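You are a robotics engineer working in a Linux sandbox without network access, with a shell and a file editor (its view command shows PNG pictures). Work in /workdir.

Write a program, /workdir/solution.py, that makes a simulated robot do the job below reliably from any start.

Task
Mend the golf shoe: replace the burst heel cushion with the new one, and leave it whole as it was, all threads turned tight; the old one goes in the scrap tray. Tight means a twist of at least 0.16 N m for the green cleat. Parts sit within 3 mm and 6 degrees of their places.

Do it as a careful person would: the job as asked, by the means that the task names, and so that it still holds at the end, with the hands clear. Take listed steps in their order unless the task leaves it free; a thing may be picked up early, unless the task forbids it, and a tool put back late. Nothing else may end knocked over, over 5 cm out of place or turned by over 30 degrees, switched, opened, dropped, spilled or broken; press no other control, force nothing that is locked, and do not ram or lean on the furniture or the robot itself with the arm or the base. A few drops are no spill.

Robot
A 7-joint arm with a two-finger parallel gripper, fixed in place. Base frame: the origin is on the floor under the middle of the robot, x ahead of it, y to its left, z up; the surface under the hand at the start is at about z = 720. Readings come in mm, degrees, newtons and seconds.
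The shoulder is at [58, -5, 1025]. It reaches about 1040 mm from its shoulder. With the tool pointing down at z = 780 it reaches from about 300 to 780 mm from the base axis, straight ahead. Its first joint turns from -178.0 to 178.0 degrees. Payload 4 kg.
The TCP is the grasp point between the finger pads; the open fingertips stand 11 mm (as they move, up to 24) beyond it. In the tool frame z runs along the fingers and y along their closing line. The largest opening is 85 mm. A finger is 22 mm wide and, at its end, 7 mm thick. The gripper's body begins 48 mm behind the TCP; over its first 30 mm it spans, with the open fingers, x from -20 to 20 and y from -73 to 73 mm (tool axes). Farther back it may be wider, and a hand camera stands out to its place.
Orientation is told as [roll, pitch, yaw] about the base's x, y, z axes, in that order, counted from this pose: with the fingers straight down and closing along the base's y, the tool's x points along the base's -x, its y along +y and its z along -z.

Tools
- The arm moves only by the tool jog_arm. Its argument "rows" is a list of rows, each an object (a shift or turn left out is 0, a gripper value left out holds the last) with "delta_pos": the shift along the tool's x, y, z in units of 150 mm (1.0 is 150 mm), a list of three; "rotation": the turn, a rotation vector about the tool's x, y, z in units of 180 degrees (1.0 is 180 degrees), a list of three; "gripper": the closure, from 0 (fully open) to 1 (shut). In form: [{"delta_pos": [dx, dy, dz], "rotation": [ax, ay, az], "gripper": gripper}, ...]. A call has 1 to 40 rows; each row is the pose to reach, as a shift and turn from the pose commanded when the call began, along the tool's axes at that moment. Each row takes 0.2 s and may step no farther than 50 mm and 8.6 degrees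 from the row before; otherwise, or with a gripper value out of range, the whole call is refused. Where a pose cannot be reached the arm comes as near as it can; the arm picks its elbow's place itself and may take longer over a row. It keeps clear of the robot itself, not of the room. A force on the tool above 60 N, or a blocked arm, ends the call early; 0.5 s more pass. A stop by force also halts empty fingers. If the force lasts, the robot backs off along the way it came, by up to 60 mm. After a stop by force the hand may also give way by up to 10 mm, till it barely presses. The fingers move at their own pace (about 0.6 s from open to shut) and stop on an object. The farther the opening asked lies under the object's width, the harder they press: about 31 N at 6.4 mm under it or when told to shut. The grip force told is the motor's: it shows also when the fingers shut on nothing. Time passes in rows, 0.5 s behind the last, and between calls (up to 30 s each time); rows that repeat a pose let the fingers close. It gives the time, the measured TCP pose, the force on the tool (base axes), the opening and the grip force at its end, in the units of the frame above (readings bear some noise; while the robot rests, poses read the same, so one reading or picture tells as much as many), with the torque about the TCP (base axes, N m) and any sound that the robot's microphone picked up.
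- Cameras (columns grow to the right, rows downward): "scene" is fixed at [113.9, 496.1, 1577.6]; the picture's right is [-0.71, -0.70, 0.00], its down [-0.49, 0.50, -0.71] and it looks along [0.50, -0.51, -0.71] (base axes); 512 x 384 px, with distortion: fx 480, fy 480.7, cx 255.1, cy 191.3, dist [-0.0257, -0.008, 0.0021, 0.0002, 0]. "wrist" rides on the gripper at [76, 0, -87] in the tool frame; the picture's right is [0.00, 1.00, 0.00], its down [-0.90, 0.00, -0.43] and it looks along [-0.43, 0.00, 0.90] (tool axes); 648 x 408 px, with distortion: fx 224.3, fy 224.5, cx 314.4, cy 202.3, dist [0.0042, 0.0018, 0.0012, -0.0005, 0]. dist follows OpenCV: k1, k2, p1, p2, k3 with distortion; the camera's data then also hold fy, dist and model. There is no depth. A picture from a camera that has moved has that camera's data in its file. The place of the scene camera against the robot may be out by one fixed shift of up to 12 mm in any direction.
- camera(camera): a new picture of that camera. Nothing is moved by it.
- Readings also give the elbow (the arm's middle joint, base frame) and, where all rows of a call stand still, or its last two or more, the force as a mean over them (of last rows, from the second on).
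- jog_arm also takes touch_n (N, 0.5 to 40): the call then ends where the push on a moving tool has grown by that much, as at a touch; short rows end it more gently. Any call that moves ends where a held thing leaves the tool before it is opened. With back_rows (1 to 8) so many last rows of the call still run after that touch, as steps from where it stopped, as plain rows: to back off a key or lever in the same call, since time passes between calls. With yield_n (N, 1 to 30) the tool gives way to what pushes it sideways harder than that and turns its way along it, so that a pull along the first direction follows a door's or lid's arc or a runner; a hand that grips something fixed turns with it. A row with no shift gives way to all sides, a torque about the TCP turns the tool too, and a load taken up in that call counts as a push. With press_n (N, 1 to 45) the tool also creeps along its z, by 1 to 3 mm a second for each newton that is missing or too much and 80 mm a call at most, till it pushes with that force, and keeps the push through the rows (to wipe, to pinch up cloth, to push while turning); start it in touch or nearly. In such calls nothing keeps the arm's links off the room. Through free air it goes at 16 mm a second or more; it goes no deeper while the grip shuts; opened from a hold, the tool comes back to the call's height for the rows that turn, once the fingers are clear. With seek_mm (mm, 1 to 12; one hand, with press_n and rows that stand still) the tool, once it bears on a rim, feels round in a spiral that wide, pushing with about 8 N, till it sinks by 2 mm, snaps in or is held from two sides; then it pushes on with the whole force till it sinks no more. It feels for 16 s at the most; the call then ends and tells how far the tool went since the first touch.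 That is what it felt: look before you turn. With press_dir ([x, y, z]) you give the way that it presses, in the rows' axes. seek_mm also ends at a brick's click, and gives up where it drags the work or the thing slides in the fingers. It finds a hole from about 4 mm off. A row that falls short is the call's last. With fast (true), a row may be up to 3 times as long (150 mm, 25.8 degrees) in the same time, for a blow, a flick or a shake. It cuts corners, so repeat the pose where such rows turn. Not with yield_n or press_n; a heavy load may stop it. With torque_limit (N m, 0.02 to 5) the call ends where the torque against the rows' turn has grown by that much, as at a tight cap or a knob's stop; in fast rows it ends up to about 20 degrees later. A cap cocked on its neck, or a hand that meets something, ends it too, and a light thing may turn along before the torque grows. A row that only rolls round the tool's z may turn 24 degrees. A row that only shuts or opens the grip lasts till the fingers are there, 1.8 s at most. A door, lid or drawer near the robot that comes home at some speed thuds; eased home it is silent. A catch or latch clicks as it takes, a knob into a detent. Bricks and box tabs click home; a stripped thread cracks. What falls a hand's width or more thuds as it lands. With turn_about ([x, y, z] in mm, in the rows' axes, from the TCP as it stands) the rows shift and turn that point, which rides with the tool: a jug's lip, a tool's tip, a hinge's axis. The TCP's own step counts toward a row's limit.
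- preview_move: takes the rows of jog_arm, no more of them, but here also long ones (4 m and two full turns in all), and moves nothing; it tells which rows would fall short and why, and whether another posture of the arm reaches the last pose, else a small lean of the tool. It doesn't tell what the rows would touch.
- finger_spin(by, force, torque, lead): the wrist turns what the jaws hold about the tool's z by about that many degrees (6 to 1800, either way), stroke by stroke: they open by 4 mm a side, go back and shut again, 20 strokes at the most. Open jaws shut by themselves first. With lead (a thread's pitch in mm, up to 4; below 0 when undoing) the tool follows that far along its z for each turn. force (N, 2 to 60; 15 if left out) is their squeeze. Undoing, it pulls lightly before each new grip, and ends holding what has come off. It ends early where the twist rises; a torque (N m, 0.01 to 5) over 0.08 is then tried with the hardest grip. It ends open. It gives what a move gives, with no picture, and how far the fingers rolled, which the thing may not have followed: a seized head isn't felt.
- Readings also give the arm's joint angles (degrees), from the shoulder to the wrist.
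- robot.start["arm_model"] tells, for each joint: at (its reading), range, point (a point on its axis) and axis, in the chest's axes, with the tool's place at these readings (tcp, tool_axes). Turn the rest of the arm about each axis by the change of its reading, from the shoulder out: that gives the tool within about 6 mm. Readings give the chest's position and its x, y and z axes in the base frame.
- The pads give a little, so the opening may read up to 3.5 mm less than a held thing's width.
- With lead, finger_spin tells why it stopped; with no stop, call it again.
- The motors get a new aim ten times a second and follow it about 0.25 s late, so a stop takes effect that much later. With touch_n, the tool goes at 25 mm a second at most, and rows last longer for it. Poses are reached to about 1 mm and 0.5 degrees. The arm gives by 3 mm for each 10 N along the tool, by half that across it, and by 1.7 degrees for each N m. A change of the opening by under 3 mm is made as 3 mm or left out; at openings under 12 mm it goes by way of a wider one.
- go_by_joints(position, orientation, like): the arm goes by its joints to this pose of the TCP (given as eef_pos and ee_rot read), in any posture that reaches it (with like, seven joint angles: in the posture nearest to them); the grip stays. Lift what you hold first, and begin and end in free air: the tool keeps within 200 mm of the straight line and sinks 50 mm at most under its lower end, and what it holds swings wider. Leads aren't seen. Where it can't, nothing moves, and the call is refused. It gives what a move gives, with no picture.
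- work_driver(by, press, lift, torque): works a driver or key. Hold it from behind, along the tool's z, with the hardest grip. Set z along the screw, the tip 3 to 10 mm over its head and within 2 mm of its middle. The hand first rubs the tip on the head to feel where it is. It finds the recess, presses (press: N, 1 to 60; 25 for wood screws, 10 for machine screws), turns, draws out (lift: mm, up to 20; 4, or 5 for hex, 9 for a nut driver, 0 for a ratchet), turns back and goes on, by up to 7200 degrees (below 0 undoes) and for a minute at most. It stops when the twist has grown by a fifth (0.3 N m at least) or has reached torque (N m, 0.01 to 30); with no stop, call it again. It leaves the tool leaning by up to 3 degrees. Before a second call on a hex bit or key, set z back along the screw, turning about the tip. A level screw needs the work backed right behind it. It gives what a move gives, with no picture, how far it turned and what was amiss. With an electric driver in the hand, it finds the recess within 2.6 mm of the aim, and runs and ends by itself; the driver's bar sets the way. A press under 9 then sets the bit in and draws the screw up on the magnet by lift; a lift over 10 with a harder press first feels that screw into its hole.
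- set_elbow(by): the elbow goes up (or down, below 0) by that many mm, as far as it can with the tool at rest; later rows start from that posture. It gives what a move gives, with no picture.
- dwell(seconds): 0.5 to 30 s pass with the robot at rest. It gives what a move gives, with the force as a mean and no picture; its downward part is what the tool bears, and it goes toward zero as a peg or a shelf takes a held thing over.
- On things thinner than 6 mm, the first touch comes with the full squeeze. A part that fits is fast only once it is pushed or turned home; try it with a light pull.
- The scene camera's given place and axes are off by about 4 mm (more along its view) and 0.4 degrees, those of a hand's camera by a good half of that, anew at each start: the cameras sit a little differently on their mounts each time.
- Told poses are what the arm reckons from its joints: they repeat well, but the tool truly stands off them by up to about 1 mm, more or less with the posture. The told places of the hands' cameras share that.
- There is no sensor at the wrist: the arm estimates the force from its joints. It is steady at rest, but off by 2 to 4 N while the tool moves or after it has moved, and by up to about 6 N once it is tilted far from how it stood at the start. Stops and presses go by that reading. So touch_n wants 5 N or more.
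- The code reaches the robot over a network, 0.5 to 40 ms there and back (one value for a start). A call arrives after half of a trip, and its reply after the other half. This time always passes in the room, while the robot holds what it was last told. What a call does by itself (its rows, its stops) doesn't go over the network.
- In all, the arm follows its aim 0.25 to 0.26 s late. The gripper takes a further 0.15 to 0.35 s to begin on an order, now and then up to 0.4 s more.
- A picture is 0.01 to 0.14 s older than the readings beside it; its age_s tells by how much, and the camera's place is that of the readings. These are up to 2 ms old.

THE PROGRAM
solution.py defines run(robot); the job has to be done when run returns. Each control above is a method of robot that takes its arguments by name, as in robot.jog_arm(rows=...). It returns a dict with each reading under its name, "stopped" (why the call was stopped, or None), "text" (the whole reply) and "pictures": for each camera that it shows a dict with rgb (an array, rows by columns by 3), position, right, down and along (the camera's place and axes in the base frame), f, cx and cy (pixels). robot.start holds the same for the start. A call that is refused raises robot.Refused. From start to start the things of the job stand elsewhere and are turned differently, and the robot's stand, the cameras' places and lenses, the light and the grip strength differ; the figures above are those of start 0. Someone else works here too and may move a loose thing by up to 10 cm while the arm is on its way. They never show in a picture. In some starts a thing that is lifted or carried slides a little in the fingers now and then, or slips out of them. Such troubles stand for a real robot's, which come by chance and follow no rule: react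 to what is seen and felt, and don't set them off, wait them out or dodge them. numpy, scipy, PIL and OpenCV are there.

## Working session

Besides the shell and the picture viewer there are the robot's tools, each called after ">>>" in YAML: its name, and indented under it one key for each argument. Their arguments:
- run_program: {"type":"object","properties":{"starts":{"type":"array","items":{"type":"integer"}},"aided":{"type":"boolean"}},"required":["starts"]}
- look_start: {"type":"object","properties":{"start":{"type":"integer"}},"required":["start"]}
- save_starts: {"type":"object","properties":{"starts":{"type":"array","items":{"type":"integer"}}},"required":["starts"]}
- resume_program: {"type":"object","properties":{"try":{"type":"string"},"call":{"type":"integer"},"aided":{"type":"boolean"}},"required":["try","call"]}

Start 0 reads:
clock: 0.0
eef_pos: [386.0, -249.8, 1134.8]
ee_rot: [0.0, 0.0, 0.0]
wrist_force: [0.0, 0.0, 0.0]
ft_torque: [0.0, 0.0, 0.0]
width: 85.2
gripper_force: 0.1
joint angles: [-20.8, 13.4, 22.9, 75.6, -5.2, 92.0, -137.1]
elbow: [151.2, -41.0, 1434.1]
chest position: [-0.1, 0.0, 1024.9]
chest axes: [[1.0, 0.0, 0.0], [0.0, 1.0, 0.0], [0.0, 0.0, 1.0]]
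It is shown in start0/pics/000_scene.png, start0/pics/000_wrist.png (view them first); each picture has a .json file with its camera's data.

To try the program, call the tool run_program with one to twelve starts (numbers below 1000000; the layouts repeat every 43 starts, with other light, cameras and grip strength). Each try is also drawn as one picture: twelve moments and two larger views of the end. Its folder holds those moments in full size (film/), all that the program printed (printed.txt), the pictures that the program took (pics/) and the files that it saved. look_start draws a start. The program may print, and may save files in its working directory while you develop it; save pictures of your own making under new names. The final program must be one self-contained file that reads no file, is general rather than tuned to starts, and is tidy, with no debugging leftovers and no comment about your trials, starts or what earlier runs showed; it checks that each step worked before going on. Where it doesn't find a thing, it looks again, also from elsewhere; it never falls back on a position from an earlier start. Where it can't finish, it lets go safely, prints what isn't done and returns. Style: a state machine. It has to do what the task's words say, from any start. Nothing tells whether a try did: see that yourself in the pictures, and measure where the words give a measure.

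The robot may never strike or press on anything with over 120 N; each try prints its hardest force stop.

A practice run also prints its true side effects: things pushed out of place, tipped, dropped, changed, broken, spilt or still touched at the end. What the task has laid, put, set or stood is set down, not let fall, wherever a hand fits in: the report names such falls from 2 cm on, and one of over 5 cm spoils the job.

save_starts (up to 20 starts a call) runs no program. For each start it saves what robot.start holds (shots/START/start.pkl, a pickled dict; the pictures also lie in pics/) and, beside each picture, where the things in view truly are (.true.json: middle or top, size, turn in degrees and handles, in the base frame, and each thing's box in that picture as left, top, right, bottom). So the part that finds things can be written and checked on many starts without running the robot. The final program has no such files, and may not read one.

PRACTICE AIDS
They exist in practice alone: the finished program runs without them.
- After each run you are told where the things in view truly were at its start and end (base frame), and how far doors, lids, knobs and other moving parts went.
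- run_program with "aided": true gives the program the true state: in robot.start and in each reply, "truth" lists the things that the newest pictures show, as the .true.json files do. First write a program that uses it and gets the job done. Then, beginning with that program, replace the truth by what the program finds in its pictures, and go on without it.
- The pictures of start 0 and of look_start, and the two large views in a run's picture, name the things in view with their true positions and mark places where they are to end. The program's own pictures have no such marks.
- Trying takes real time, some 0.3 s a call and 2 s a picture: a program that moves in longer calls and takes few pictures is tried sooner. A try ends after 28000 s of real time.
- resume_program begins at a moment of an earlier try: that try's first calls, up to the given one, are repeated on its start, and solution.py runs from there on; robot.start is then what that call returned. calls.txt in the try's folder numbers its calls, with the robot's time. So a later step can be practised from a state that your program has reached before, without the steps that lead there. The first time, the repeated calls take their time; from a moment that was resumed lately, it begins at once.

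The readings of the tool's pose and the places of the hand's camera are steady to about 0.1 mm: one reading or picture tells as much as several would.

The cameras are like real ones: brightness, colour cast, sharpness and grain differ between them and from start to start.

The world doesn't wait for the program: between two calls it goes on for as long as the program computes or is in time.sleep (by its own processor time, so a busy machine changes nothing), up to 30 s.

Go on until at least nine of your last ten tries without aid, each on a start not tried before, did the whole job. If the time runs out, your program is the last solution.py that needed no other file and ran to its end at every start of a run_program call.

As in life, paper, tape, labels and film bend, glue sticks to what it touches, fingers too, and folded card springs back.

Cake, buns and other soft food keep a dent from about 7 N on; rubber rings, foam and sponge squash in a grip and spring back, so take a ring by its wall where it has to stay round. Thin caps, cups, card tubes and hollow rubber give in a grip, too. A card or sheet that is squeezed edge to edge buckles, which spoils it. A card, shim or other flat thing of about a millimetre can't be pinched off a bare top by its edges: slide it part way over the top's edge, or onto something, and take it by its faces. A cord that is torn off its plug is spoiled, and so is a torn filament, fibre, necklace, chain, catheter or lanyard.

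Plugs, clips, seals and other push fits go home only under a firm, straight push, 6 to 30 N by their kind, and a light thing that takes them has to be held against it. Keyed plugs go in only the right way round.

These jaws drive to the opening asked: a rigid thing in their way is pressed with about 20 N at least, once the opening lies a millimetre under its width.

```bash
cd /workdir; ls -laR . | head -50; cat start0/pics/*.json; nproc; free -g; python3 -c "import cv2, numpy, scipy; print(cv2.__version__, numpy.__version__, scipy.__version__)"; pip list 2>/dev/null
```

```text
.:
total 16
drwxr-xr-x  4 agent agent 4096 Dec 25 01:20 .
drwxr-xr-x 22 root  root  4096 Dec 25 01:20 ..
drwxr-xr-x  2 agent agent 4096 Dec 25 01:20 pics
drwxr-xr-x  3 agent agent 4096 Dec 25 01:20 start0

./pics:
total 8
drwxr-xr-x 2 agent agent 4096 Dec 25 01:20 .
drwxr-xr-x 4 agent agent 4096 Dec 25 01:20 ..

./start0:
total 12
drwxr-xr-x 3 agent agent 4096 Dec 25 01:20 .
drwxr-xr-x 4 agent agent 4096 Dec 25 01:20 ..
drwxr-xr-x 2 agent agent 4096 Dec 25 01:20 pics

./start0/pics:
total 660
drwxr-xr-x 2 agent agent   4096 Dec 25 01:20 .
drwxr-xr-x 3 agent agent   4096 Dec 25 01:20 ..
-rw-r--r-- 1 agent agent    275 Jan  1  1970 000_scene.json
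-rw-r--r-- 1 agent agent 294874 Jan  1  1970 000_scene.png
-rw-r--r-- 1 agent agent    271 Jan  1  1970 000_wrist.json
-rw-r--r-- 1 agent agent 361297 Jan  1  1970 000_wrist.png
{"position": [113.9, 496.1, 1577.6], "right": [-0.7133, -0.7009, 0.0], "down": [-0.4945, 0.5033, -0.7086], "along": [0.4967, -0.5055, -0.7056], "f": 480.0, "cx": 255.1, "cy": 191.3, "fy": 480.7, "dist": [-0.0257, -0.008, 0.0021, 0.0002, 0], "model": "radial", "age_s": 0.046}{"position": [311.8, -249.9, 1222.1], "right": [-0.0003, 1.0, -0.0002], "down": [0.9026, 0.0005, 0.4304], "along": [0.4304, -0.0, -0.9026], "f": 224.3, "cx": 314.4, "cy": 202.3, "fy": 224.5, "dist": [0.0042, 0.0018, 0.0012, -0.0005, 0], "model": "radial", "age_s": 0.039}2
               total        used        free      shared  buff/cache   available
Mem:               3           0           3           0           0           3
Swap:              0           0           0
4.12.0 2.3.5 1.16.1
```

View /workdir/start0/pics/000_scene.png

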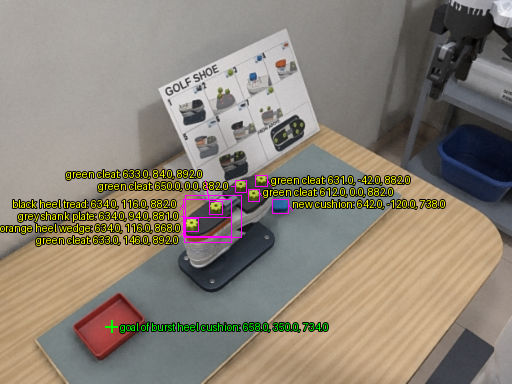

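View /workdir/start0/pics/000_wrist.png

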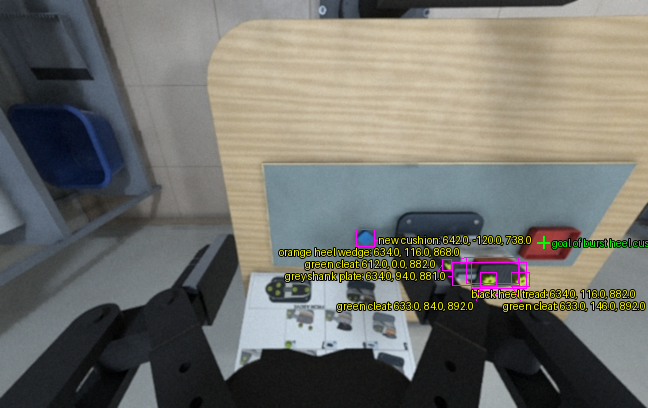

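>>> save_starts:
  starts: [0,1,2,3,4,5,6,7,8,9,10,11,12,13,14,15,16,17,18,19]

```text
shots/0: start.pkl, pics/000_scene.true.json, pics/000_wrist.true.json
shots/1: start.pkl, pics/000_scene.true.json, pics/000_wrist.true.json
shots/2: start.pkl, pics/000_scene.true.json, pics/000_wrist.true.json
shots/3: start.pkl, pics/000_scene.true.json, pics/000_wrist.true.json
shots/4: start.pkl, pics/000_scene.true.json, pics/000_wrist.true.json
shots/5: start.pkl, pics/000_scene.true.json, pics/000_wrist.true.json
shots/6: start.pkl, pics/000_scene.true.json, pics/000_wrist.true.json
shots/7: start.pkl, pics/000_scene.true.json, pics/000_wrist.true.json
shots/8: start.pkl, pics/000_scene.true.json, pics/000_wrist.true.json
shots/9: start.pkl, pics/000_scene.true.json, pics/000_wrist.true.json
shots/10: start.pkl, pics/000_scene.true.json, pics/000_wrist.true.json
shots/11: start.pkl, pics/000_scene.true.json, pics/000_wrist.true.json
shots/12: start.pkl, pics/000_scene.true.json, pics/000_wrist.true.json
shots/13: start.pkl, pics/000_scene.true.json, pics/000_wrist.true.json
shots/14: start.pkl, pics/000_scene.true.json, pics/000_wrist.true.json
shots/15: start.pkl, pics/000_scene.true.json, pics/000_wrist.true.json
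shots/16: start.pkl, pics/000_scene.true.json, pics/000_wrist.true.json
shots/17: start.pkl, pics/000_scene.true.json, pics/000_wrist.true.json
shots/18: start.pkl, pics/000_scene.true.json, pics/000_wrist.true.json
shots/19: start.pkl, pics/000_scene.true.json, pics/000_wrist.true.json
```

>>> look_start:
  start: 1

```text
clock: 0.0
eef_pos: [263.5, -269.1, 1174.9]
ee_rot: [0.0, 0.0, 0.1]
wrist_force: [0.0, 0.0, 0.0]
ft_torque: [0.0, 0.0, 0.0]
width: 85.2
gripper_force: 0.1
joint angles: [-34.0, 3.0, 20.7, 79.9, -1.1, 97.2, -125.3]
elbow: [77.1, -19.0, 1445.1]
chest position: [-0.0, -0.0, 1024.8]
chest axes: [[1.0, 0.0, 0.0], [0.0, 1.0, 0.0], [0.0, 0.0, 1.0]]
pictures: runs/002_start1/pics/000_scene.png, runs/002_start1/pics/000_wrist.png
```

```bash
cd /workdir; cat shots/0/pics/000_scene.true.json; echo; cat shots/0/pics/000_wrist.true.json; echo; python3 -c "
import pickle
d=pickle.load(open('shots/0/start.pkl','rb'))
for k,v in d.items():
    if k=='pictures':
        for c,p in v.items(): print(c,{a:(b if a!='rgb' else b.shape) for a,b in p.items()})
    else: print(k,repr(v))
"
```

```text
{"time_s": 0.0, "things": [{"name": "new cushion", "centre": [642.0, -120.0, 738.0], "size": [36.0, 34.0, 16.0], "yaw": -132.0, "tilt": 0, "foot_top_z": [730.0, 746.0], "box": [272, 199, 288, 213]}, {"name": "orange heel wedge", "centre": [634.0, 116.0, 868.0], "size": [93.0, 58.0, 14.0], "yaw": -90.0, "tilt": 0, "foot_top_z": [861.0, 875.0], "box": [184, 217, 231, 242]}, {"name": "grey shank plate", "centre": [634.0, 94.0, 881.0], "size": [136.0, 58.0, 12.0], "yaw": -90.0, "tilt": 0, "foot_top_z": [875.0, 887.0], "box": [185, 195, 241, 237]}, {"name": "black heel tread", "centre": [634.0, 116.0, 882.0], "size": [93.0, 58.0, 8.0], "yaw": -90.0, "tilt": 0, "foot_top_z": [878.0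, 886.0], "box": [183, 199, 231, 236]}, {"name": "green cleat", "centre": [612.0, 0.0, 882.0], "size": [24.0, 23.0, 12.0], "yaw": -90.0, "tilt": 0, "foot_top_z": [876.0, 888.0], "box": [248, 189, 259, 201]}, {"name": "green cleat", "centre": [650.0, 0.0, 882.0], "size": [24.0, 23.0, 12.0], "yaw": -90.0, "tilt": 0, "foot_top_z": [876.0, 888.0], "box": [235, 180, 246, 192]}, {"name": "green cleat", "centre": [631.0, -42.0, 882.0], "size": [24.0, 23.0, 12.0], "yaw": -90.0, "tilt": 0, "foot_top_z": [876.0, 888.0], "box": [255, 175, 267, 186]}, {"name": "green cleat", "centre": [633.0, 146.0, 892.0], "size": [24.0, 23.0, 12.0], "yaw": -90.0, "tilt": 0, "foot_top_z": [886.0, 898.0], "box": [185, 218, 198, 231]}, {"name": "green cleat", "centre": [633.0, 84.0, 892.0], "size": [24.0, 23.0, 12.0], "yaw": -90.0, "tilt": 0, "foot_top_z": [886.0, 898.0], "box": [209, 201, 222, 214]}, {"name": "scrap tray", "top": [658.0, 350.0, 734.0], "size": [100.0, 80.0], "yaw": -90.0}]}
{"time_s": 0.0, "things": [{"name": "new cushion", "centre": [642.0, -120.0, 738.0], "size": [36.0, 34.0, 16.0], "yaw": -132.0, "tilt": 0, "foot_top_z": [730.0, 746.0], "box": [356, 229, 374, 246]}, {"name": "orange heel wedge", "centre": [634.0, 116.0, 868.0], "size": [93.0, 58.0, 14.0], "yaw": -90.0, "tilt": 0, "foot_top_z": [861.0, 875.0], "box": [466, 257, 518, 283]}, {"name": "grey shank plate", "centre": [634.0, 94.0, 881.0], "size": [136.0, 58.0, 12.0], "yaw": -90.0, "tilt": 0, "foot_top_z": [875.0, 887.0], "box": [452, 262, 519, 285]}, {"name": "black heel tread", "centre": [634.0, 116.0, 882.0], "size": [93.0, 58.0, 8.0], "yaw": -90.0, "tilt": 0, "foot_top_z": [878.0, 886.0], "box": [471, 262, 526, 288]}, {"name": "green cleat", "centre": [612.0, 0.0, 882.0], "size": [24.0, 23.0, 12.0], "yaw": -90.0, "tilt":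 0, "foot_top_z": [876.0, 888.0], "box": [442, 259, 451, 270]}, {"name": "green cleat", "centre": [650.0, 0.0, 882.0], "size": [24.0, 23.0, 12.0], "yaw": -90.0, "tilt": 0, "foot_top_z": [876.0, 888.0]}, {"name": "green cleat", "centre": [631.0, -42.0, 882.0], "size": [24.0, 23.0, 12.0], "yaw": -90.0, "tilt": 0, "foot_top_z": [876.0, 888.0]}, {"name": "green cleat", "centre": [633.0, 146.0, 892.0], "size": [24.0, 23.0, 12.0], "yaw": -90.0, "tilt": 0, "foot_top_z": [886.0, 898.0], "box": [511, 272, 529, 286]}, {"name": "green cleat", "centre": [633.0, 84.0, 892.0], "size": [24.0, 23.0, 12.0], "yaw": -90.0, "tilt": 0, "foot_top_z": [886.0, 898.0], "box": [480, 272, 496, 286]}, {"name": "scrap tray", "top": [658.0, 350.0, 734.0], "size": [100.0, 80.0], "yaw": -90.0}]}
stopped None
text 'clock: 0.0\neef_pos: [386.0, -249.8, 1134.8]\nee_rot: [0.0, 0.0, 0.0]\nwrist_force: [0.0, 0.0, 0.0]\nft_torque: [0.0, 0.0, 0.0]\nwidth: 85.2\ngripper_force: 0.1\njoint angles: [-20.8, 13.4, 22.9, 75.6, -5.2, 92.0, -137.1]\nelbow: [151.2, -41.0, 1434.1]\nchest position: [-0.1, 0.0, 1024.9]\nchest axes: [[1.0, 0.0, 0.0], [0.0, 1.0, 0.0], [0.0, 0.0, 1.0]]'
clock 0.0
eef_pos [386.0, -249.8, 1134.8]
ee_rot [0.0, 0.0, 0.0]
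wrist_force [0.0, 0.0, 0.0]
ft_torque [0.0, 0.0, 0.0]
width 85.2
gripper_force 0.1
joint angles [-20.8, 13.4, 22.9, 75.6, -5.2, 92.0, -137.1]
elbow [151.2, -41.0, 1434.1]
chest position [-0.1, 0.0, 1024.9]
chest axes [[1.0, 0.0, 0.0], [0.0, 1.0, 0.0], [0.0, 0.0, 1.0]]
scene {'position': array([ 113.9,  496.1, 1577.6]), 'right': array([-0.7133, -0.7009,  0.    ]), 'down': array([-0.4945,  0.5033, -0.7086]), 'along': array([ 0.4967, -0.5055, -0.7056]), 'f': 480.0, 'cx': 255.1, 'cy': 191.3, 'fy': 480.7, 'dist': array([-0.0257, -0.008 ,  0.0021,  0.0002,  0.    ]), 'model': 'radial', 'age_s': 0.046, 'rgb': (384, 512, 3)}
wrist {'position': array([ 311.8, -249.9, 1222.1]), 'right': array([-3.e-04,  1.e+00, -2.e-04]), 'down': array([9.026e-01, 5.000e-04, 4.304e-01]), 'along': array([ 0.4304, -0.    , -0.9026]), 'f': 224.3, 'cx': 314.4, 'cy': 202.3, 'fy': 224.5, 'dist': array([ 0.0042,  0.0018,  0.0012, -0.0005,  0.    ]), 'model': 'radial', 'age_s': 0.039, 'rgb': (408, 648, 3)}
arm_model {'at': [-20.79, 13.37, 22.87, 75.61, -5.18, 92.01, -137.1], 'range': [[-175.0, 175.0], [-126.0, 126.0], [-175.0, 175.0], [2.0, 145.0], [-175.0, 175.0], [-117.0, 117.0], [-175.0, 175.0]], 'point': [[60.0, 0.0, -128.4], [58.1, -5.0, 0.0], [101.3, -28.3, 204.7], [151.2, -40.9, 408.8], [308.0, -178.1, 415.6], [385.7, -250.1, 419.3], [385.9, -249.9, 251.9]], 'axis': [[0.0, 0.0, 1.0], [0.355, 0.9349, 0.0], [-0.2162, 0.0821, -0.9729], [0.6806, 0.7272, -0.0899], [-0.7318, 0.6806, -0.0354], [0.681, 0.7323, 0.0003], [-0.0005, 0.0, 1.0]], 'slides': [False, False, False, False, False, False, False], 'tcp': [385.9, -249.9, 109.8], 'tool_axes': [[-1.0, 0.0003, -0.0005], [0.0003, 1.0, 0.0], [0.0005, 0.0, -1.0]]}
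```

View /workdir/runs/002_start1/pics/000_scene.png

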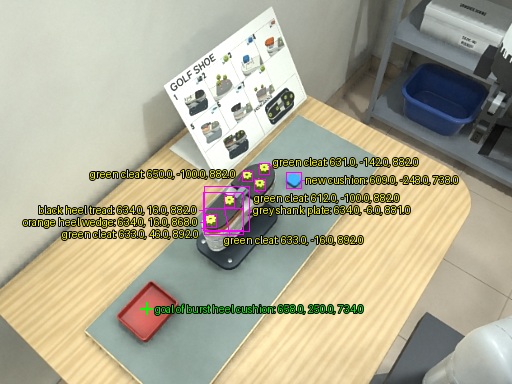

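>>> save_starts:
  starts: [20,21,22,23,24,25,26,27,28,29,30,31,32,33,34,35,36,37,38,39]

```text
shots/20: start.pkl, pics/000_scene.true.json, pics/000_wrist.true.json
shots/21: start.pkl, pics/000_scene.true.json, pics/000_wrist.true.json
shots/22: start.pkl, pics/000_scene.true.json, pics/000_wrist.true.json
shots/23: start.pkl, pics/000_scene.true.json, pics/000_wrist.true.json
shots/24: start.pkl, pics/000_scene.true.json, pics/000_wrist.true.json
shots/25: start.pkl, pics/000_scene.true.json, pics/000_wrist.true.json
shots/26: start.pkl, pics/000_scene.true.json, pics/000_wrist.true.json
shots/27: start.pkl, pics/000_scene.true.json, pics/000_wrist.true.json
shots/28: start.pkl, pics/000_scene.true.json, pics/000_wrist.true.json
shots/29: start.pkl, pics/000_scene.true.json, pics/000_wrist.true.json
shots/30: start.pkl, pics/000_scene.true.json, pics/000_wrist.true.json
shots/31: start.pkl, pics/000_scene.true.json, pics/000_wrist.true.json
shots/32: start.pkl, pics/000_scene.true.json, pics/000_wrist.true.json
shots/33: start.pkl, pics/000_scene.true.json, pics/000_wrist.true.json
shots/34: start.pkl, pics/000_scene.true.json, pics/000_wrist.true.json
shots/35: start.pkl, pics/000_scene.true.json, pics/000_wrist.true.json
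shots/36: start.pkl, pics/000_scene.true.json, pics/000_wrist.true.json
shots/37: start.pkl, pics/000_scene.true.json, pics/000_wrist.true.json
shots/38: start.pkl, pics/000_scene.true.json, pics/000_wrist.true.json
shots/39: start.pkl, pics/000_scene.true.json, pics/000_wrist.true.json
```

```bash
cd /workdir; cat > tab.py <<'E'
import json,pickle
for s in range(40):
    t=json.load(open(f'shots/{s}/pics/000_scene.true.json'))['things']
    d=pickle.load(open(f'shots/{s}/start.pkl','rb'))
    o=[]
    for x in t:
        if x['name']=='green cleat': continue
        o.append(f"{x['name'].split()[-1]} {[int(v) for v in x.get('centre',x.get('top'))]} {x.get('size') if x['name'].split()[-1] in('cushion','wedge','plate') else ''} y{x['yaw']}")
    print(s,' | '.join(o), 'ncleat',sum(x['name']=='green cleat' for x in t))
    print('     eef',d['eef_pos'],d['ee_rot'],'cam',d['pictures']['scene']['position'],d['pictures']['scene']['f'],d['pictures']['wrist']['f'], d['chest position'])
E
python3 tab.py
```

```text
0 cushion [642, -120, 738] [36.0, 34.0, 16.0] y-132.0 | wedge [634, 116, 868] [93.0, 58.0, 14.0] y-90.0 | plate [634, 94, 881] [136.0, 58.0, 12.0] y-90.0 | tread [634, 116, 882]  y-90.0 | tray [658, 350, 734]  y-90.0 ncleat 5
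     eef [386.0, -249.8, 1134.8] [0.0, 0.0, 0.0] cam [ 113.9  496.1 1577.6] 480.0 224.3 [-0.1, 0.0, 1024.9]
1 cushion [609, -248, 738] [36.0, 34.0, 16.0] y176.0 | wedge [634, 16, 868] [93.0, 58.0, 14.0] y-90.0 | plate [634, -6, 881] [136.0, 58.0, 12.0] y-90.0 | tread [634, 16, 882]  y-90.0 | tray [658, 250, 734]  y-90.0 ncleat 5
     eef [263.5, -269.1, 1174.9] [0.0, 0.0, 0.1] cam [ 246.8  393.3 1719.1] 452.5 224.3 [-0.0, -0.0, 1024.8]
2 cushion [726, -102, 738] [36.0, 34.0, 16.0] y-54.0 | wedge [684, 166, 868] [93.0, 58.0, 14.0] y-90.0 | plate [684, 144, 881] [136.0, 58.0, 12.0] y-90.0 | tread [684, 166, 882]  y-90.0 | tray [708, 400, 734]  y-90.0 ncleat 5
     eef [444.9, -310.9, 1091.8] [0.1, -0.1, 0.0] cam [ 281.4  549.1 1655.6] 455.0 224.3 [-0.1, 0.1, 1024.8]
3 cushion [669, -320, 738] [36.0, 34.0, 16.0] y36.0 | wedge [634, -84, 868] [93.0, 58.0, 14.0] y-90.0 | plate [634, -106, 881] [136.0, 58.0, 12.0] y-90.0 | tread [634, -84, 882]  y-90.0 | tray [658, 150, 734]  y-90.0 ncleat 5
     eef [371.1, 62.7, 1151.9] [0.0, 0.0, 0.0] cam [ 227.1 -699.2 1645.6] 466.3 224.3 [0.2, 0.0, 1024.9]
4 cushion [669, -54, 738] [36.0, 34.0, 16.0] y-132.0 | wedge [684, 166, 868] [93.0, 58.0, 14.0] y-90.0 | plate [684, 144, 881] [136.0, 58.0, 12.0] y-90.0 | tread [684, 166, 882]  y-90.0 | tray [708, 400, 734]  y-90.0 ncleat 5
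     eef [288.9, 357.7, 1089.1] [0.0, 0.0, 0.0] cam [ 318.1 -476.6 1724.7] 499.1 224.3 [-0.2, 0.0, 1024.9]
5 cushion [554, -215, 738] [36.0, 34.0, 16.0] y7.0 | wedge [634, 16, 868] [93.0, 58.0, 14.0] y-90.0 | plate [634, -6, 881] [136.0, 58.0, 12.0] y-90.0 | tread [634, 16, 882]  y-90.0 | tray [658, 250, 734]  y-90.0 | shoe [633, -49, 813]  y-90.0 ncleat 5
     eef [375.5, 10.5, 1163.1] [-0.1, 0.1, 0.0] cam [ 183.3  524.2 1566.5] 462.9 224.3 [-0.1, -0.1, 1024.9]
6 cushion [628, -244, 738] [36.0, 34.0, 16.0] y-29.0 | wedge [684, 16, 868] [93.0, 58.0, 14.0] y-90.0 | plate [684, -6, 881] [136.0, 58.0, 12.0] y-90.0 | tread [684, 16, 882]  y-90.0 | tray [708, 250, 734]  y-90.0 ncleat 5
     eef [395.4, 234.5, 1130.0] [0.0, -0.1, 0.0] cam [ 224.3 -618.4 1602.9] 471.4 224.3 [-0.1, 0.0, 1024.7]
7 cushion [664, -17, 738] [36.0, 34.0, 16.0] y-145.0 | wedge [634, 216, 868] [93.0, 58.0, 14.0] y-90.0 | plate [634, 194, 881] [136.0, 58.0, 12.0] y-90.0 | tread [634, 216, 882]  y-90.0 | tray [658, 450, 734]  y-90.0 | shoe [633, 151, 813]  y-90.0 ncleat 5
     eef [364.3, 94.4, 1157.7] [0.0, 0.0, 0.0] cam [ 178.6 -526.6 1997.5] 499.1 224.3 [0.0, -0.0, 1024.9]
8 cushion [652, -316, 738] [36.0, 34.0, 16.0] y-105.0 | wedge [684, -34, 868] [93.0, 58.0, 14.0] y-90.0 | plate [684, -56, 881] [136.0, 58.0, 12.0] y-90.0 | tread [684, -34, 882]  y-90.0 | tray [708, 200, 734]  y-90.0 | shoe [683, -99, 813]  y-90.0 | board [648, -100, 725]  y-90.0 ncleat 5
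     eef [430.2, -295.8, 1055.8] [0.0, 0.0, 0.0] cam [ -34.1  727.1 1629.5] 499.1 224.3 [-0.1, -0.0, 1024.7]
9 cushion [586, -391, 738] [36.0, 34.0, 16.0] y103.0 | wedge [634, -134, 868] [93.0, 58.0, 14.0] y-90.0 | plate [634, -156, 881] [136.0, 58.0, 12.0] y-90.0 | tread [634, -134, 882]  y-90.0 | tray [658, 100, 734]  y-90.0 ncleat 5
     eef [267.4, -264.7, 1112.2] [0.0, 0.0, 0.0] cam [ 272.6 -994.2 1412.6] 499.1 224.3 [-0.1, 0.0, 1024.7]
10 cushion [664, -374, 738] [36.0, 34.0, 16.0] y-148.0 | wedge [634, -84, 868] [93.0, 58.0, 14.0] y-90.0 | plate [634, -106, 881] [136.0, 58.0, 12.0] y-90.0 | tread [634, -84, 882]  y-90.0 | tray [658, 150, 734]  y-90.0 | shoe [633, -149, 813]  y-90.0 ncleat 5
     eef [431.2, -158.6, 1148.3] [0.1, 0.0, -0.1] cam [ 399.7 -806.1 1603.9] 443.9 224.3 [-0.1, 0.0, 1024.8]
11 cushion [660, -296, 738] [36.0, 34.0, 16.0] y150.0 | wedge [684, -34, 868] [93.0, 58.0, 14.0] y-90.0 | plate [684, -56, 881] [136.0, 58.0, 12.0] y-90.0 | tread [684, -34, 882]  y-90.0 | tray [708, 200, 734]  y-90.0 | shoe [683, -99, 813]  y-90.0 | board [648, -100, 725]  y-90.0 ncleat 5
     eef [456.9, 51.1, 1094.3] [0.0, 0.0, 0.0] cam [ 341.4 -675.3 1664.4] 485.9 224.3 [-0.0, 0.1, 1024.7]
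12 cushion [582, -325, 738] [36.0, 34.0, 16.0] y177.0 | wedge [634, -84, 868] [93.0, 58.0, 14.0] y-90.0 | plate [634, -106, 881] [136.0, 58.0, 12.0] y-90.0 | tread [634, -84, 882]  y-90.0 | tray [658, 150, 734]  y-90.0 | shoe [633, -149, 813]  y-90.0 ncleat 5
     eef [390.0, -243.3, 1139.4] [0.0, 0.0, 0.0] cam [ 357.6 -701.6 1722.1] 499.1 224.3 [0.0, -0.0, 1024.8]
13 cushion [636, -122, 738] [36.0, 34.0, 16.0] y19.0 | wedge [634, 116, 868] [93.0, 58.0, 14.0] y-90.0 | plate [634, 94, 881] [136.0, 58.0, 12.0] y-90.0 | tread [634, 116, 882]  y-90.0 | tray [658, 350, 734]  y-90.0 ncleat 5
     eef [261.8, 270.4, 1148.6] [0.0, 0.0, 0.0] cam [ 268.5 -539.5 1691.5] 499.1 224.3 [-0.1, -0.1, 1024.8]
14 cushion [704, -121, 738] [36.0, 34.0, 16.0] y-58.0 | wedge [634, 116, 868] [93.0, 58.0, 14.0] y-90.0 | plate [634, 94, 881] [136.0, 58.0, 12.0] y-90.0 | tread [634, 116, 882]  y-90.0 | tray [658, 350, 734]  y-90.0 ncleat 5
     eef [283.0, 247.1, 1117.6] [0.0, 0.1, 0.0] cam [ 110.8 -496.8 1572. ] 482.2 224.3 [0.0, 0.0, 1024.9]
15 cushion [560, -251, 738] [36.0, 34.0, 16.0] y178.0 | wedge [634, 16, 868] [93.0, 58.0, 14.0] y-90.0 | plate [634, -6, 881] [136.0, 58.0, 12.0] y-90.0 | tread [634, 16, 882]  y-90.0 | tray [658, 250, 734]  y-90.0 | shoe [633, -49, 813]  y-90.0 | board [598, -50, 725]  y-90.0 ncleat 5
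     eef [454.3, -70.8, 1123.1] [0.0, 0.0, 0.1] cam [  87.2 -767.7 1432.4] 471.8 224.3 [-0.0, 0.0, 1024.8]
16 cushion [575, -242, 738] [36.0, 34.0, 16.0] y-122.0 | wedge [634, 16, 868] [93.0, 58.0, 14.0] y-90.0 | plate [634, -6, 881] [136.0, 58.0, 12.0] y-90.0 | tread [634, 16, 882]  y-90.0 | tray [658, 250, 734]  y-90.0 | shoe [633, -49, 813]  y-90.0 ncleat 5
     eef [437.8, -321.7, 1078.6] [0.0, -0.1, 0.1] cam [ 280.7  -70.6 1848.5] 498.5 224.3 [0.0, 0.0, 1024.8]
17 cushion [675, 30, 738] [36.0, 34.0, 16.0] y68.0 | wedge [684, 266, 868] [93.0, 58.0, 14.0] y-90.0 | plate [684, 244, 881] [136.0, 58.0, 12.0] y-90.0 | tread [684, 266, 882]  y-90.0 | tray [708, 500, 734]  y-90.0 ncleat 5
     eef [459.2, -42.5, 1112.9] [0.1, 0.0, -0.1] cam [ 132.3  675.8 1533.3] 486.4 224.3 [-0.0, -0.2, 1024.7]
18 cushion [626, -129, 738] [36.0, 34.0, 16.0] y66.0 | wedge [634, 116, 868] [93.0, 58.0, 14.0] y-90.0 | plate [634, 94, 881] [136.0, 58.0, 12.0] y-90.0 | tread [634, 116, 882]  y-90.0 | tray [658, 350, 734]  y-90.0 ncleat 5
     eef [265.4, 266.6, 1149.1] [0.0, 0.0, 0.1] cam [ 202.1 -458.1 1722.9] 477.9 224.3 [0.1, 0.0, 1024.8]
19 cushion [656, -288, 738] [36.0, 34.0, 16.0] y-34.0 | wedge [684, -34, 868] [93.0, 58.0, 14.0] y-90.0 | plate [684, -56, 881] [136.0, 58.0, 12.0] y-90.0 | tread [684, -34, 882]  y-90.0 | tray [708, 200, 734]  y-90.0 | shoe [683, -99, 813]  y-90.0 ncleat 5
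     eef [430.0, 11.8, 1127.3] [0.0, 0.0, 0.0] cam [  62.3 -963.7 1694.5] 499.1 224.3 [-0.2, -0.1, 1024.8]
20 cushion [637, -353, 738] [36.0, 34.0, 16.0] y-176.0 | wedge [634, -84, 868] [93.0, 58.0, 14.0] y-90.0 | plate [634, -106, 881] [136.0, 58.0, 12.0] y-90.0 | tread [634, -84, 882]  y-90.0 | tray [658, 150, 734]  y-90.0 ncleat 5
     eef [358.5, 114.0, 1174.8] [0.0, 0.0, 0.0] cam [ 151.9 -833.4 1486.6] 470.6 224.3 [-0.1, 0.1, 1024.6]
21 cushion [638, -271, 738] [36.0, 34.0, 16.0] y113.0 | wedge [684, 16, 868] [93.0, 58.0, 14.0] y-90.0 | plate [684, -6, 881] [136.0, 58.0, 12.0] y-90.0 | tread [684, 16, 882]  y-90.0 | tray [708, 250, 734]  y-90.0 ncleat 5
     eef [285.2, 245.0, 1137.5] [0.0, 0.0, -0.1] cam [ 149.7 -767.7 1431.1] 499.1 224.3 [0.0, 0.0, 1024.7]
22 cushion [700, -117, 738] [36.0, 34.0, 16.0] y55.0 | wedge [634, 116, 868] [93.0, 58.0, 14.0] y-90.0 | plate [634, 94, 881] [136.0, 58.0, 12.0] y-90.0 | tread [634, 116, 882]  y-90.0 | tray [658, 350, 734]  y-90.0 | shoe [633, 51, 813]  y-90.0 ncleat 5
     eef [374.4, 44.3, 1170.5] [0.4, 0.0, 0.2] cam [ 196.7 -513.9 1563.6] 482.7 224.3 [-0.1, 0.1, 1024.8]
23 cushion [675, -108, 738] [36.0, 34.0, 16.0] y24.0 | wedge [634, 116, 868] [93.0, 58.0, 14.0] y-90.0 | plate [634, 94, 881] [136.0, 58.0, 12.0] y-90.0 | tread [634, 116, 882]  y-90.0 | tray [658, 350, 734]  y-90.0 ncleat 5
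     eef [341.1, 289.7, 1114.2] [0.1, 0.0, 0.0] cam [  26.5 -749.8 1777.6] 499.1 224.3 [0.1, 0.0, 1024.7]
24 cushion [672, -395, 738] [36.0, 34.0, 16.0] y35.0 | wedge [684, -134, 868] [93.0, 58.0, 14.0] y-90.0 | plate [684, -156, 881] [136.0, 58.0, 12.0] y-90.0 | tread [684, -134, 882]  y-90.0 | tray [708, 100, 734]  y-90.0 ncleat 5
     eef [375.6, 30.4, 1148.8] [0.0, -0.1, -0.1] cam [ 330.5 -955.9 1506.5] 491.6 224.3 [0.0, 0.2, 1024.9]
25 cushion [682, -313, 738] [36.0, 34.0, 16.0] y146.0 | wedge [684, -34, 868] [93.0, 58.0, 14.0] y-90.0 | plate [684, -56, 881] [136.0, 58.0, 12.0] y-90.0 | tread [684, -34, 882]  y-90.0 | tray [708, 200, 734]  y-90.0 | shoe [683, -99, 813]  y-90.0 ncleat 5
     eef [422.5, -181.3, 1110.8] [-0.1, -0.1, -0.1] cam [ 433.6 -714.6 1647.3] 471.3 224.3 [-0.0, -0.1, 1024.6]
26 cushion [412, -500, 738] [36.0, 34.0, 16.0] y-22.0 | wedge [601, -366, 868] [93.0, 58.0, 14.0] y-135.0 | plate [586, -382, 881] [136.0, 58.0, 12.0] y-135.0 | tread [601, -366, 882]  y-135.0 | tray [784, -217, 734]  y-135.0 ncleat 5
     eef [457.4, 52.2, 1114.1] [0.0, 0.0, 0.0] cam [-111.3 -448.7 1717.3] 410.5 224.3 [-0.0, -0.0, 1024.7]
27 cushion [566, -367, 738] [36.0, 34.0, 16.0] y-117.0 | wedge [634, -134, 868] [93.0, 58.0, 14.0] y-90.0 | plate [634, -156, 881] [136.0, 58.0, 12.0] y-90.0 | tread [634, -134, 882]  y-90.0 | tray [658, 100, 734]  y-90.0 | tray [658, 100, 742]  y-90.0 | shoe [633, -199, 813]  y-90.0 ncleat 5
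     eef [526.1, 134.0, 1081.2] [0.0, 0.0, 0.0] cam [ 199.8 -821.5 1549.7] 499.1 224.3 [0.0, -0.0, 1024.9]
28 cushion [653, -9, 738] [36.0, 34.0, 16.0] y-178.0 | wedge [634, 216, 868] [93.0, 58.0, 14.0] y-90.0 | plate [634, 194, 881] [136.0, 58.0, 12.0] y-90.0 | tread [634, 216, 882]  y-90.0 | tray [658, 450, 734]  y-90.0 ncleat 5
     eef [355.0, 292.3, 1162.4] [0.0, 0.0, 0.0] cam [ 208.5 -489.1 1588. ] 478.1 224.3 [0.3, 0.1, 1024.8]
29 cushion [592, -262, 738] [36.0, 34.0, 16.0] y-25.0 | wedge [634, 16, 868] [93.0, 58.0, 14.0] y-90.0 | plate [634, -6, 881] [136.0, 58.0, 12.0] y-90.0 | tread [634, 16, 882]  y-90.0 | tray [658, 250, 734]  y-90.0 | shoe [633, -49, 813]  y-90.0 ncleat 5
     eef [435.6, -147.1, 1138.5] [0.0, -0.1, -0.1] cam [ -54.5  790.9 1635.4] 499.1 224.3 [0.1, -0.0, 1024.9]
30 cushion [607, -263, 738] [36.0, 34.0, 16.0] y78.0 | wedge [684, -34, 868] [93.0, 58.0, 14.0] y-90.0 | plate [684, -56, 881] [136.0, 58.0, 12.0] y-90.0 | tread [684, -34, 882]  y-90.0 | tray [708, 200, 734]  y-90.0 | shoe [683, -99, 813]  y-90.0 ncleat 5
     eef [449.2, 98.6, 1127.4] [0.1, -0.1, 0.0] cam [ 316.1  593.5 1455.9] 424.6 224.3 [-0.1, -0.1, 1024.7]
31 cushion [691, -475, 738] [36.0, 34.0, 16.0] y113.0 | wedge [684, -184, 868] [93.0, 58.0, 14.0] y-90.0 | plate [684, -206, 881] [136.0, 58.0, 12.0] y-90.0 | tread [684, -184, 882]  y-90.0 | tray [708, 50, 734]  y-90.0 ncleat 5
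     eef [270.1, -262.2, 1146.8] [0.0, -0.1, -0.1] cam [  124.6 -1009.4  1457. ] 499.1 224.3 [-0.0, 0.2, 1025.0]
32 cushion [617, -234, 738] [36.0, 34.0, 16.0] y144.0 | wedge [634, 16, 868] [93.0, 58.0, 14.0] y-90.0 | plate [634, -6, 881] [136.0, 58.0, 12.0] y-90.0 | tread [634, 16, 882]  y-90.0 | tray [658, 250, 734]  y-90.0 | shoe [633, -49, 813]  y-90.0 | board [598, -50, 725]  y-90.0 ncleat 5
     eef [458.6, 33.1, 1100.6] [0.0, 0.0, 0.0] cam [ 186.4 -687.7 1510.7] 482.8 224.3 [-0.1, 0.1, 1024.7]
33 cushion [701, -121, 738] [36.0, 34.0, 16.0] y135.0 | wedge [634, 116, 868] [93.0, 58.0, 14.0] y-90.0 | plate [634, 94, 881] [136.0, 58.0, 12.0] y-90.0 | tread [634, 116, 882]  y-90.0 | tray [658, 350, 734]  y-90.0 | shoe [633, 51, 813]  y-90.0 | board [598, 50, 725]  y-90.0 ncleat 5
     eef [455.4, 68.7, 1116.6] [0.0, -0.1, 0.1] cam [ 238.  -665.6 1935.4] 499.1 224.3 [-0.1, -0.1, 1024.9]
34 cushion [619, -284, 738] [36.0, 34.0, 16.0] y26.0 | wedge [634, -34, 868] [93.0, 58.0, 14.0] y-90.0 | plate [634, -56, 881] [136.0, 58.0, 12.0] y-90.0 | tread [634, -34, 882]  y-90.0 | tray [658, 200, 734]  y-90.0 | shoe [633, -99, 813]  y-90.0 ncleat 5
     eef [375.9, 24.3, 1132.5] [0.0, 0.0, 0.0] cam [ 226.3  561.8 1443.7] 435.0 224.3 [-0.2, 0.0, 1024.8]
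35 cushion [710, -316, 738] [36.0, 34.0, 16.0] y117.0 | wedge [684, -34, 868] [93.0, 58.0, 14.0] y-90.0 | plate [684, -56, 881] [136.0, 58.0, 12.0] y-90.0 | tread [684, -34, 882]  y-90.0 | tray [708, 200, 734]  y-90.0 ncleat 5
     eef [333.9, -301.4, 1124.3] [0.0, 0.0, 0.0] cam [ 272.2  439.1 1630.5] 478.8 224.3 [-0.1, -0.2, 1024.9]
36 cushion [664, 79, 738] [36.0, 34.0, 16.0] y-62.0 | wedge [634, 316, 868] [93.0, 58.0, 14.0] y-90.0 | plate [634, 294, 881] [136.0, 58.0, 12.0] y-90.0 | tread [634, 316, 882]  y-90.0 | tray [658, 550, 734]  y-90.0 ncleat 5
     eef [196.3, 320.5, 1149.7] [0.0, 0.0, 0.0] cam [  74.6 -409.5 1534.1] 499.1 224.3 [0.1, -0.2, 1024.5]
37 cushion [659, -116, 738] [36.0, 34.0, 16.0] y62.0 | wedge [634, 116, 868] [93.0, 58.0, 14.0] y-90.0 | plate [634, 94, 881] [136.0, 58.0, 12.0] y-90.0 | tread [634, 116, 882]  y-90.0 | tray [658, 350, 734]  y-90.0 ncleat 5
     eef [409.5, -209.6, 1155.0] [0.0, 0.0, 0.0] cam [  62.7  555.1 1488.4] 477.1 224.3 [0.2, 0.0, 1024.7]
38 cushion [667, -307, 738] [36.0, 34.0, 16.0] y97.0 | wedge [684, -34, 868] [93.0, 58.0, 14.0] y-90.0 | plate [684, -56, 881] [136.0, 58.0, 12.0] y-90.0 | tread [684, -34, 882]  y-90.0 | tray [708, 200, 734]  y-90.0 ncleat 5
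     eef [376.1, 20.3, 1126.6] [-0.1, 0.0, 0.1] cam [  36.3 -697.4 1420.9] 461.2 224.3 [-0.1, -0.1, 1024.7]
39 cushion [626, -329, 738] [36.0, 34.0, 16.0] y179.0 | wedge [634, -84, 868] [93.0, 58.0, 14.0] y-90.0 | plate [634, -106, 881] [136.0, 58.0, 12.0] y-90.0 | tread [634, -84, 882]  y-90.0 | tray [658, 150, 734]  y-90.0 ncleat 5
     eef [229.4, -297.8, 1120.7] [0.0, 0.0, 0.1] cam [  81.5  538.8 1408.3] 488.4 224.3 [0.1, 0.2, 1024.8]
```

```bash
cd /workdir; cat > mont.py <<'E'
import pickle,cv2,numpy as np
for name,rng in (('a',range(0,12)),('b',range(12,24))):
    ims=[]
    for s in rng:
        d=pickle.load(open(f'shots/{s}/start.pkl','rb'))
        im=d['pictures']['scene']['rgb'][:,:,::-1].copy()
        cv2.putText(im,str(s),(5,20),0,0.7,(0,0,255),2)
        ims.append(im)
    M=np.vstack([np.hstack(ims[i*4:i*4+4]) for i in range(3)])
    cv2.imwrite(f'pics/m_{name}.png',M)
d=pickle.load(open(f'shots/0/start.pkl','rb'))
im=d['pictures']['scene']['rgb'][:,:,::-1].copy()
cv2.imwrite('pics/z0.png',cv2.resize(im[20:300,140:340],None,fx=4,fy=4,interpolation=cv2.INTER_CUBIC))
E
python3 mont.py
```

```text
(no output)
```

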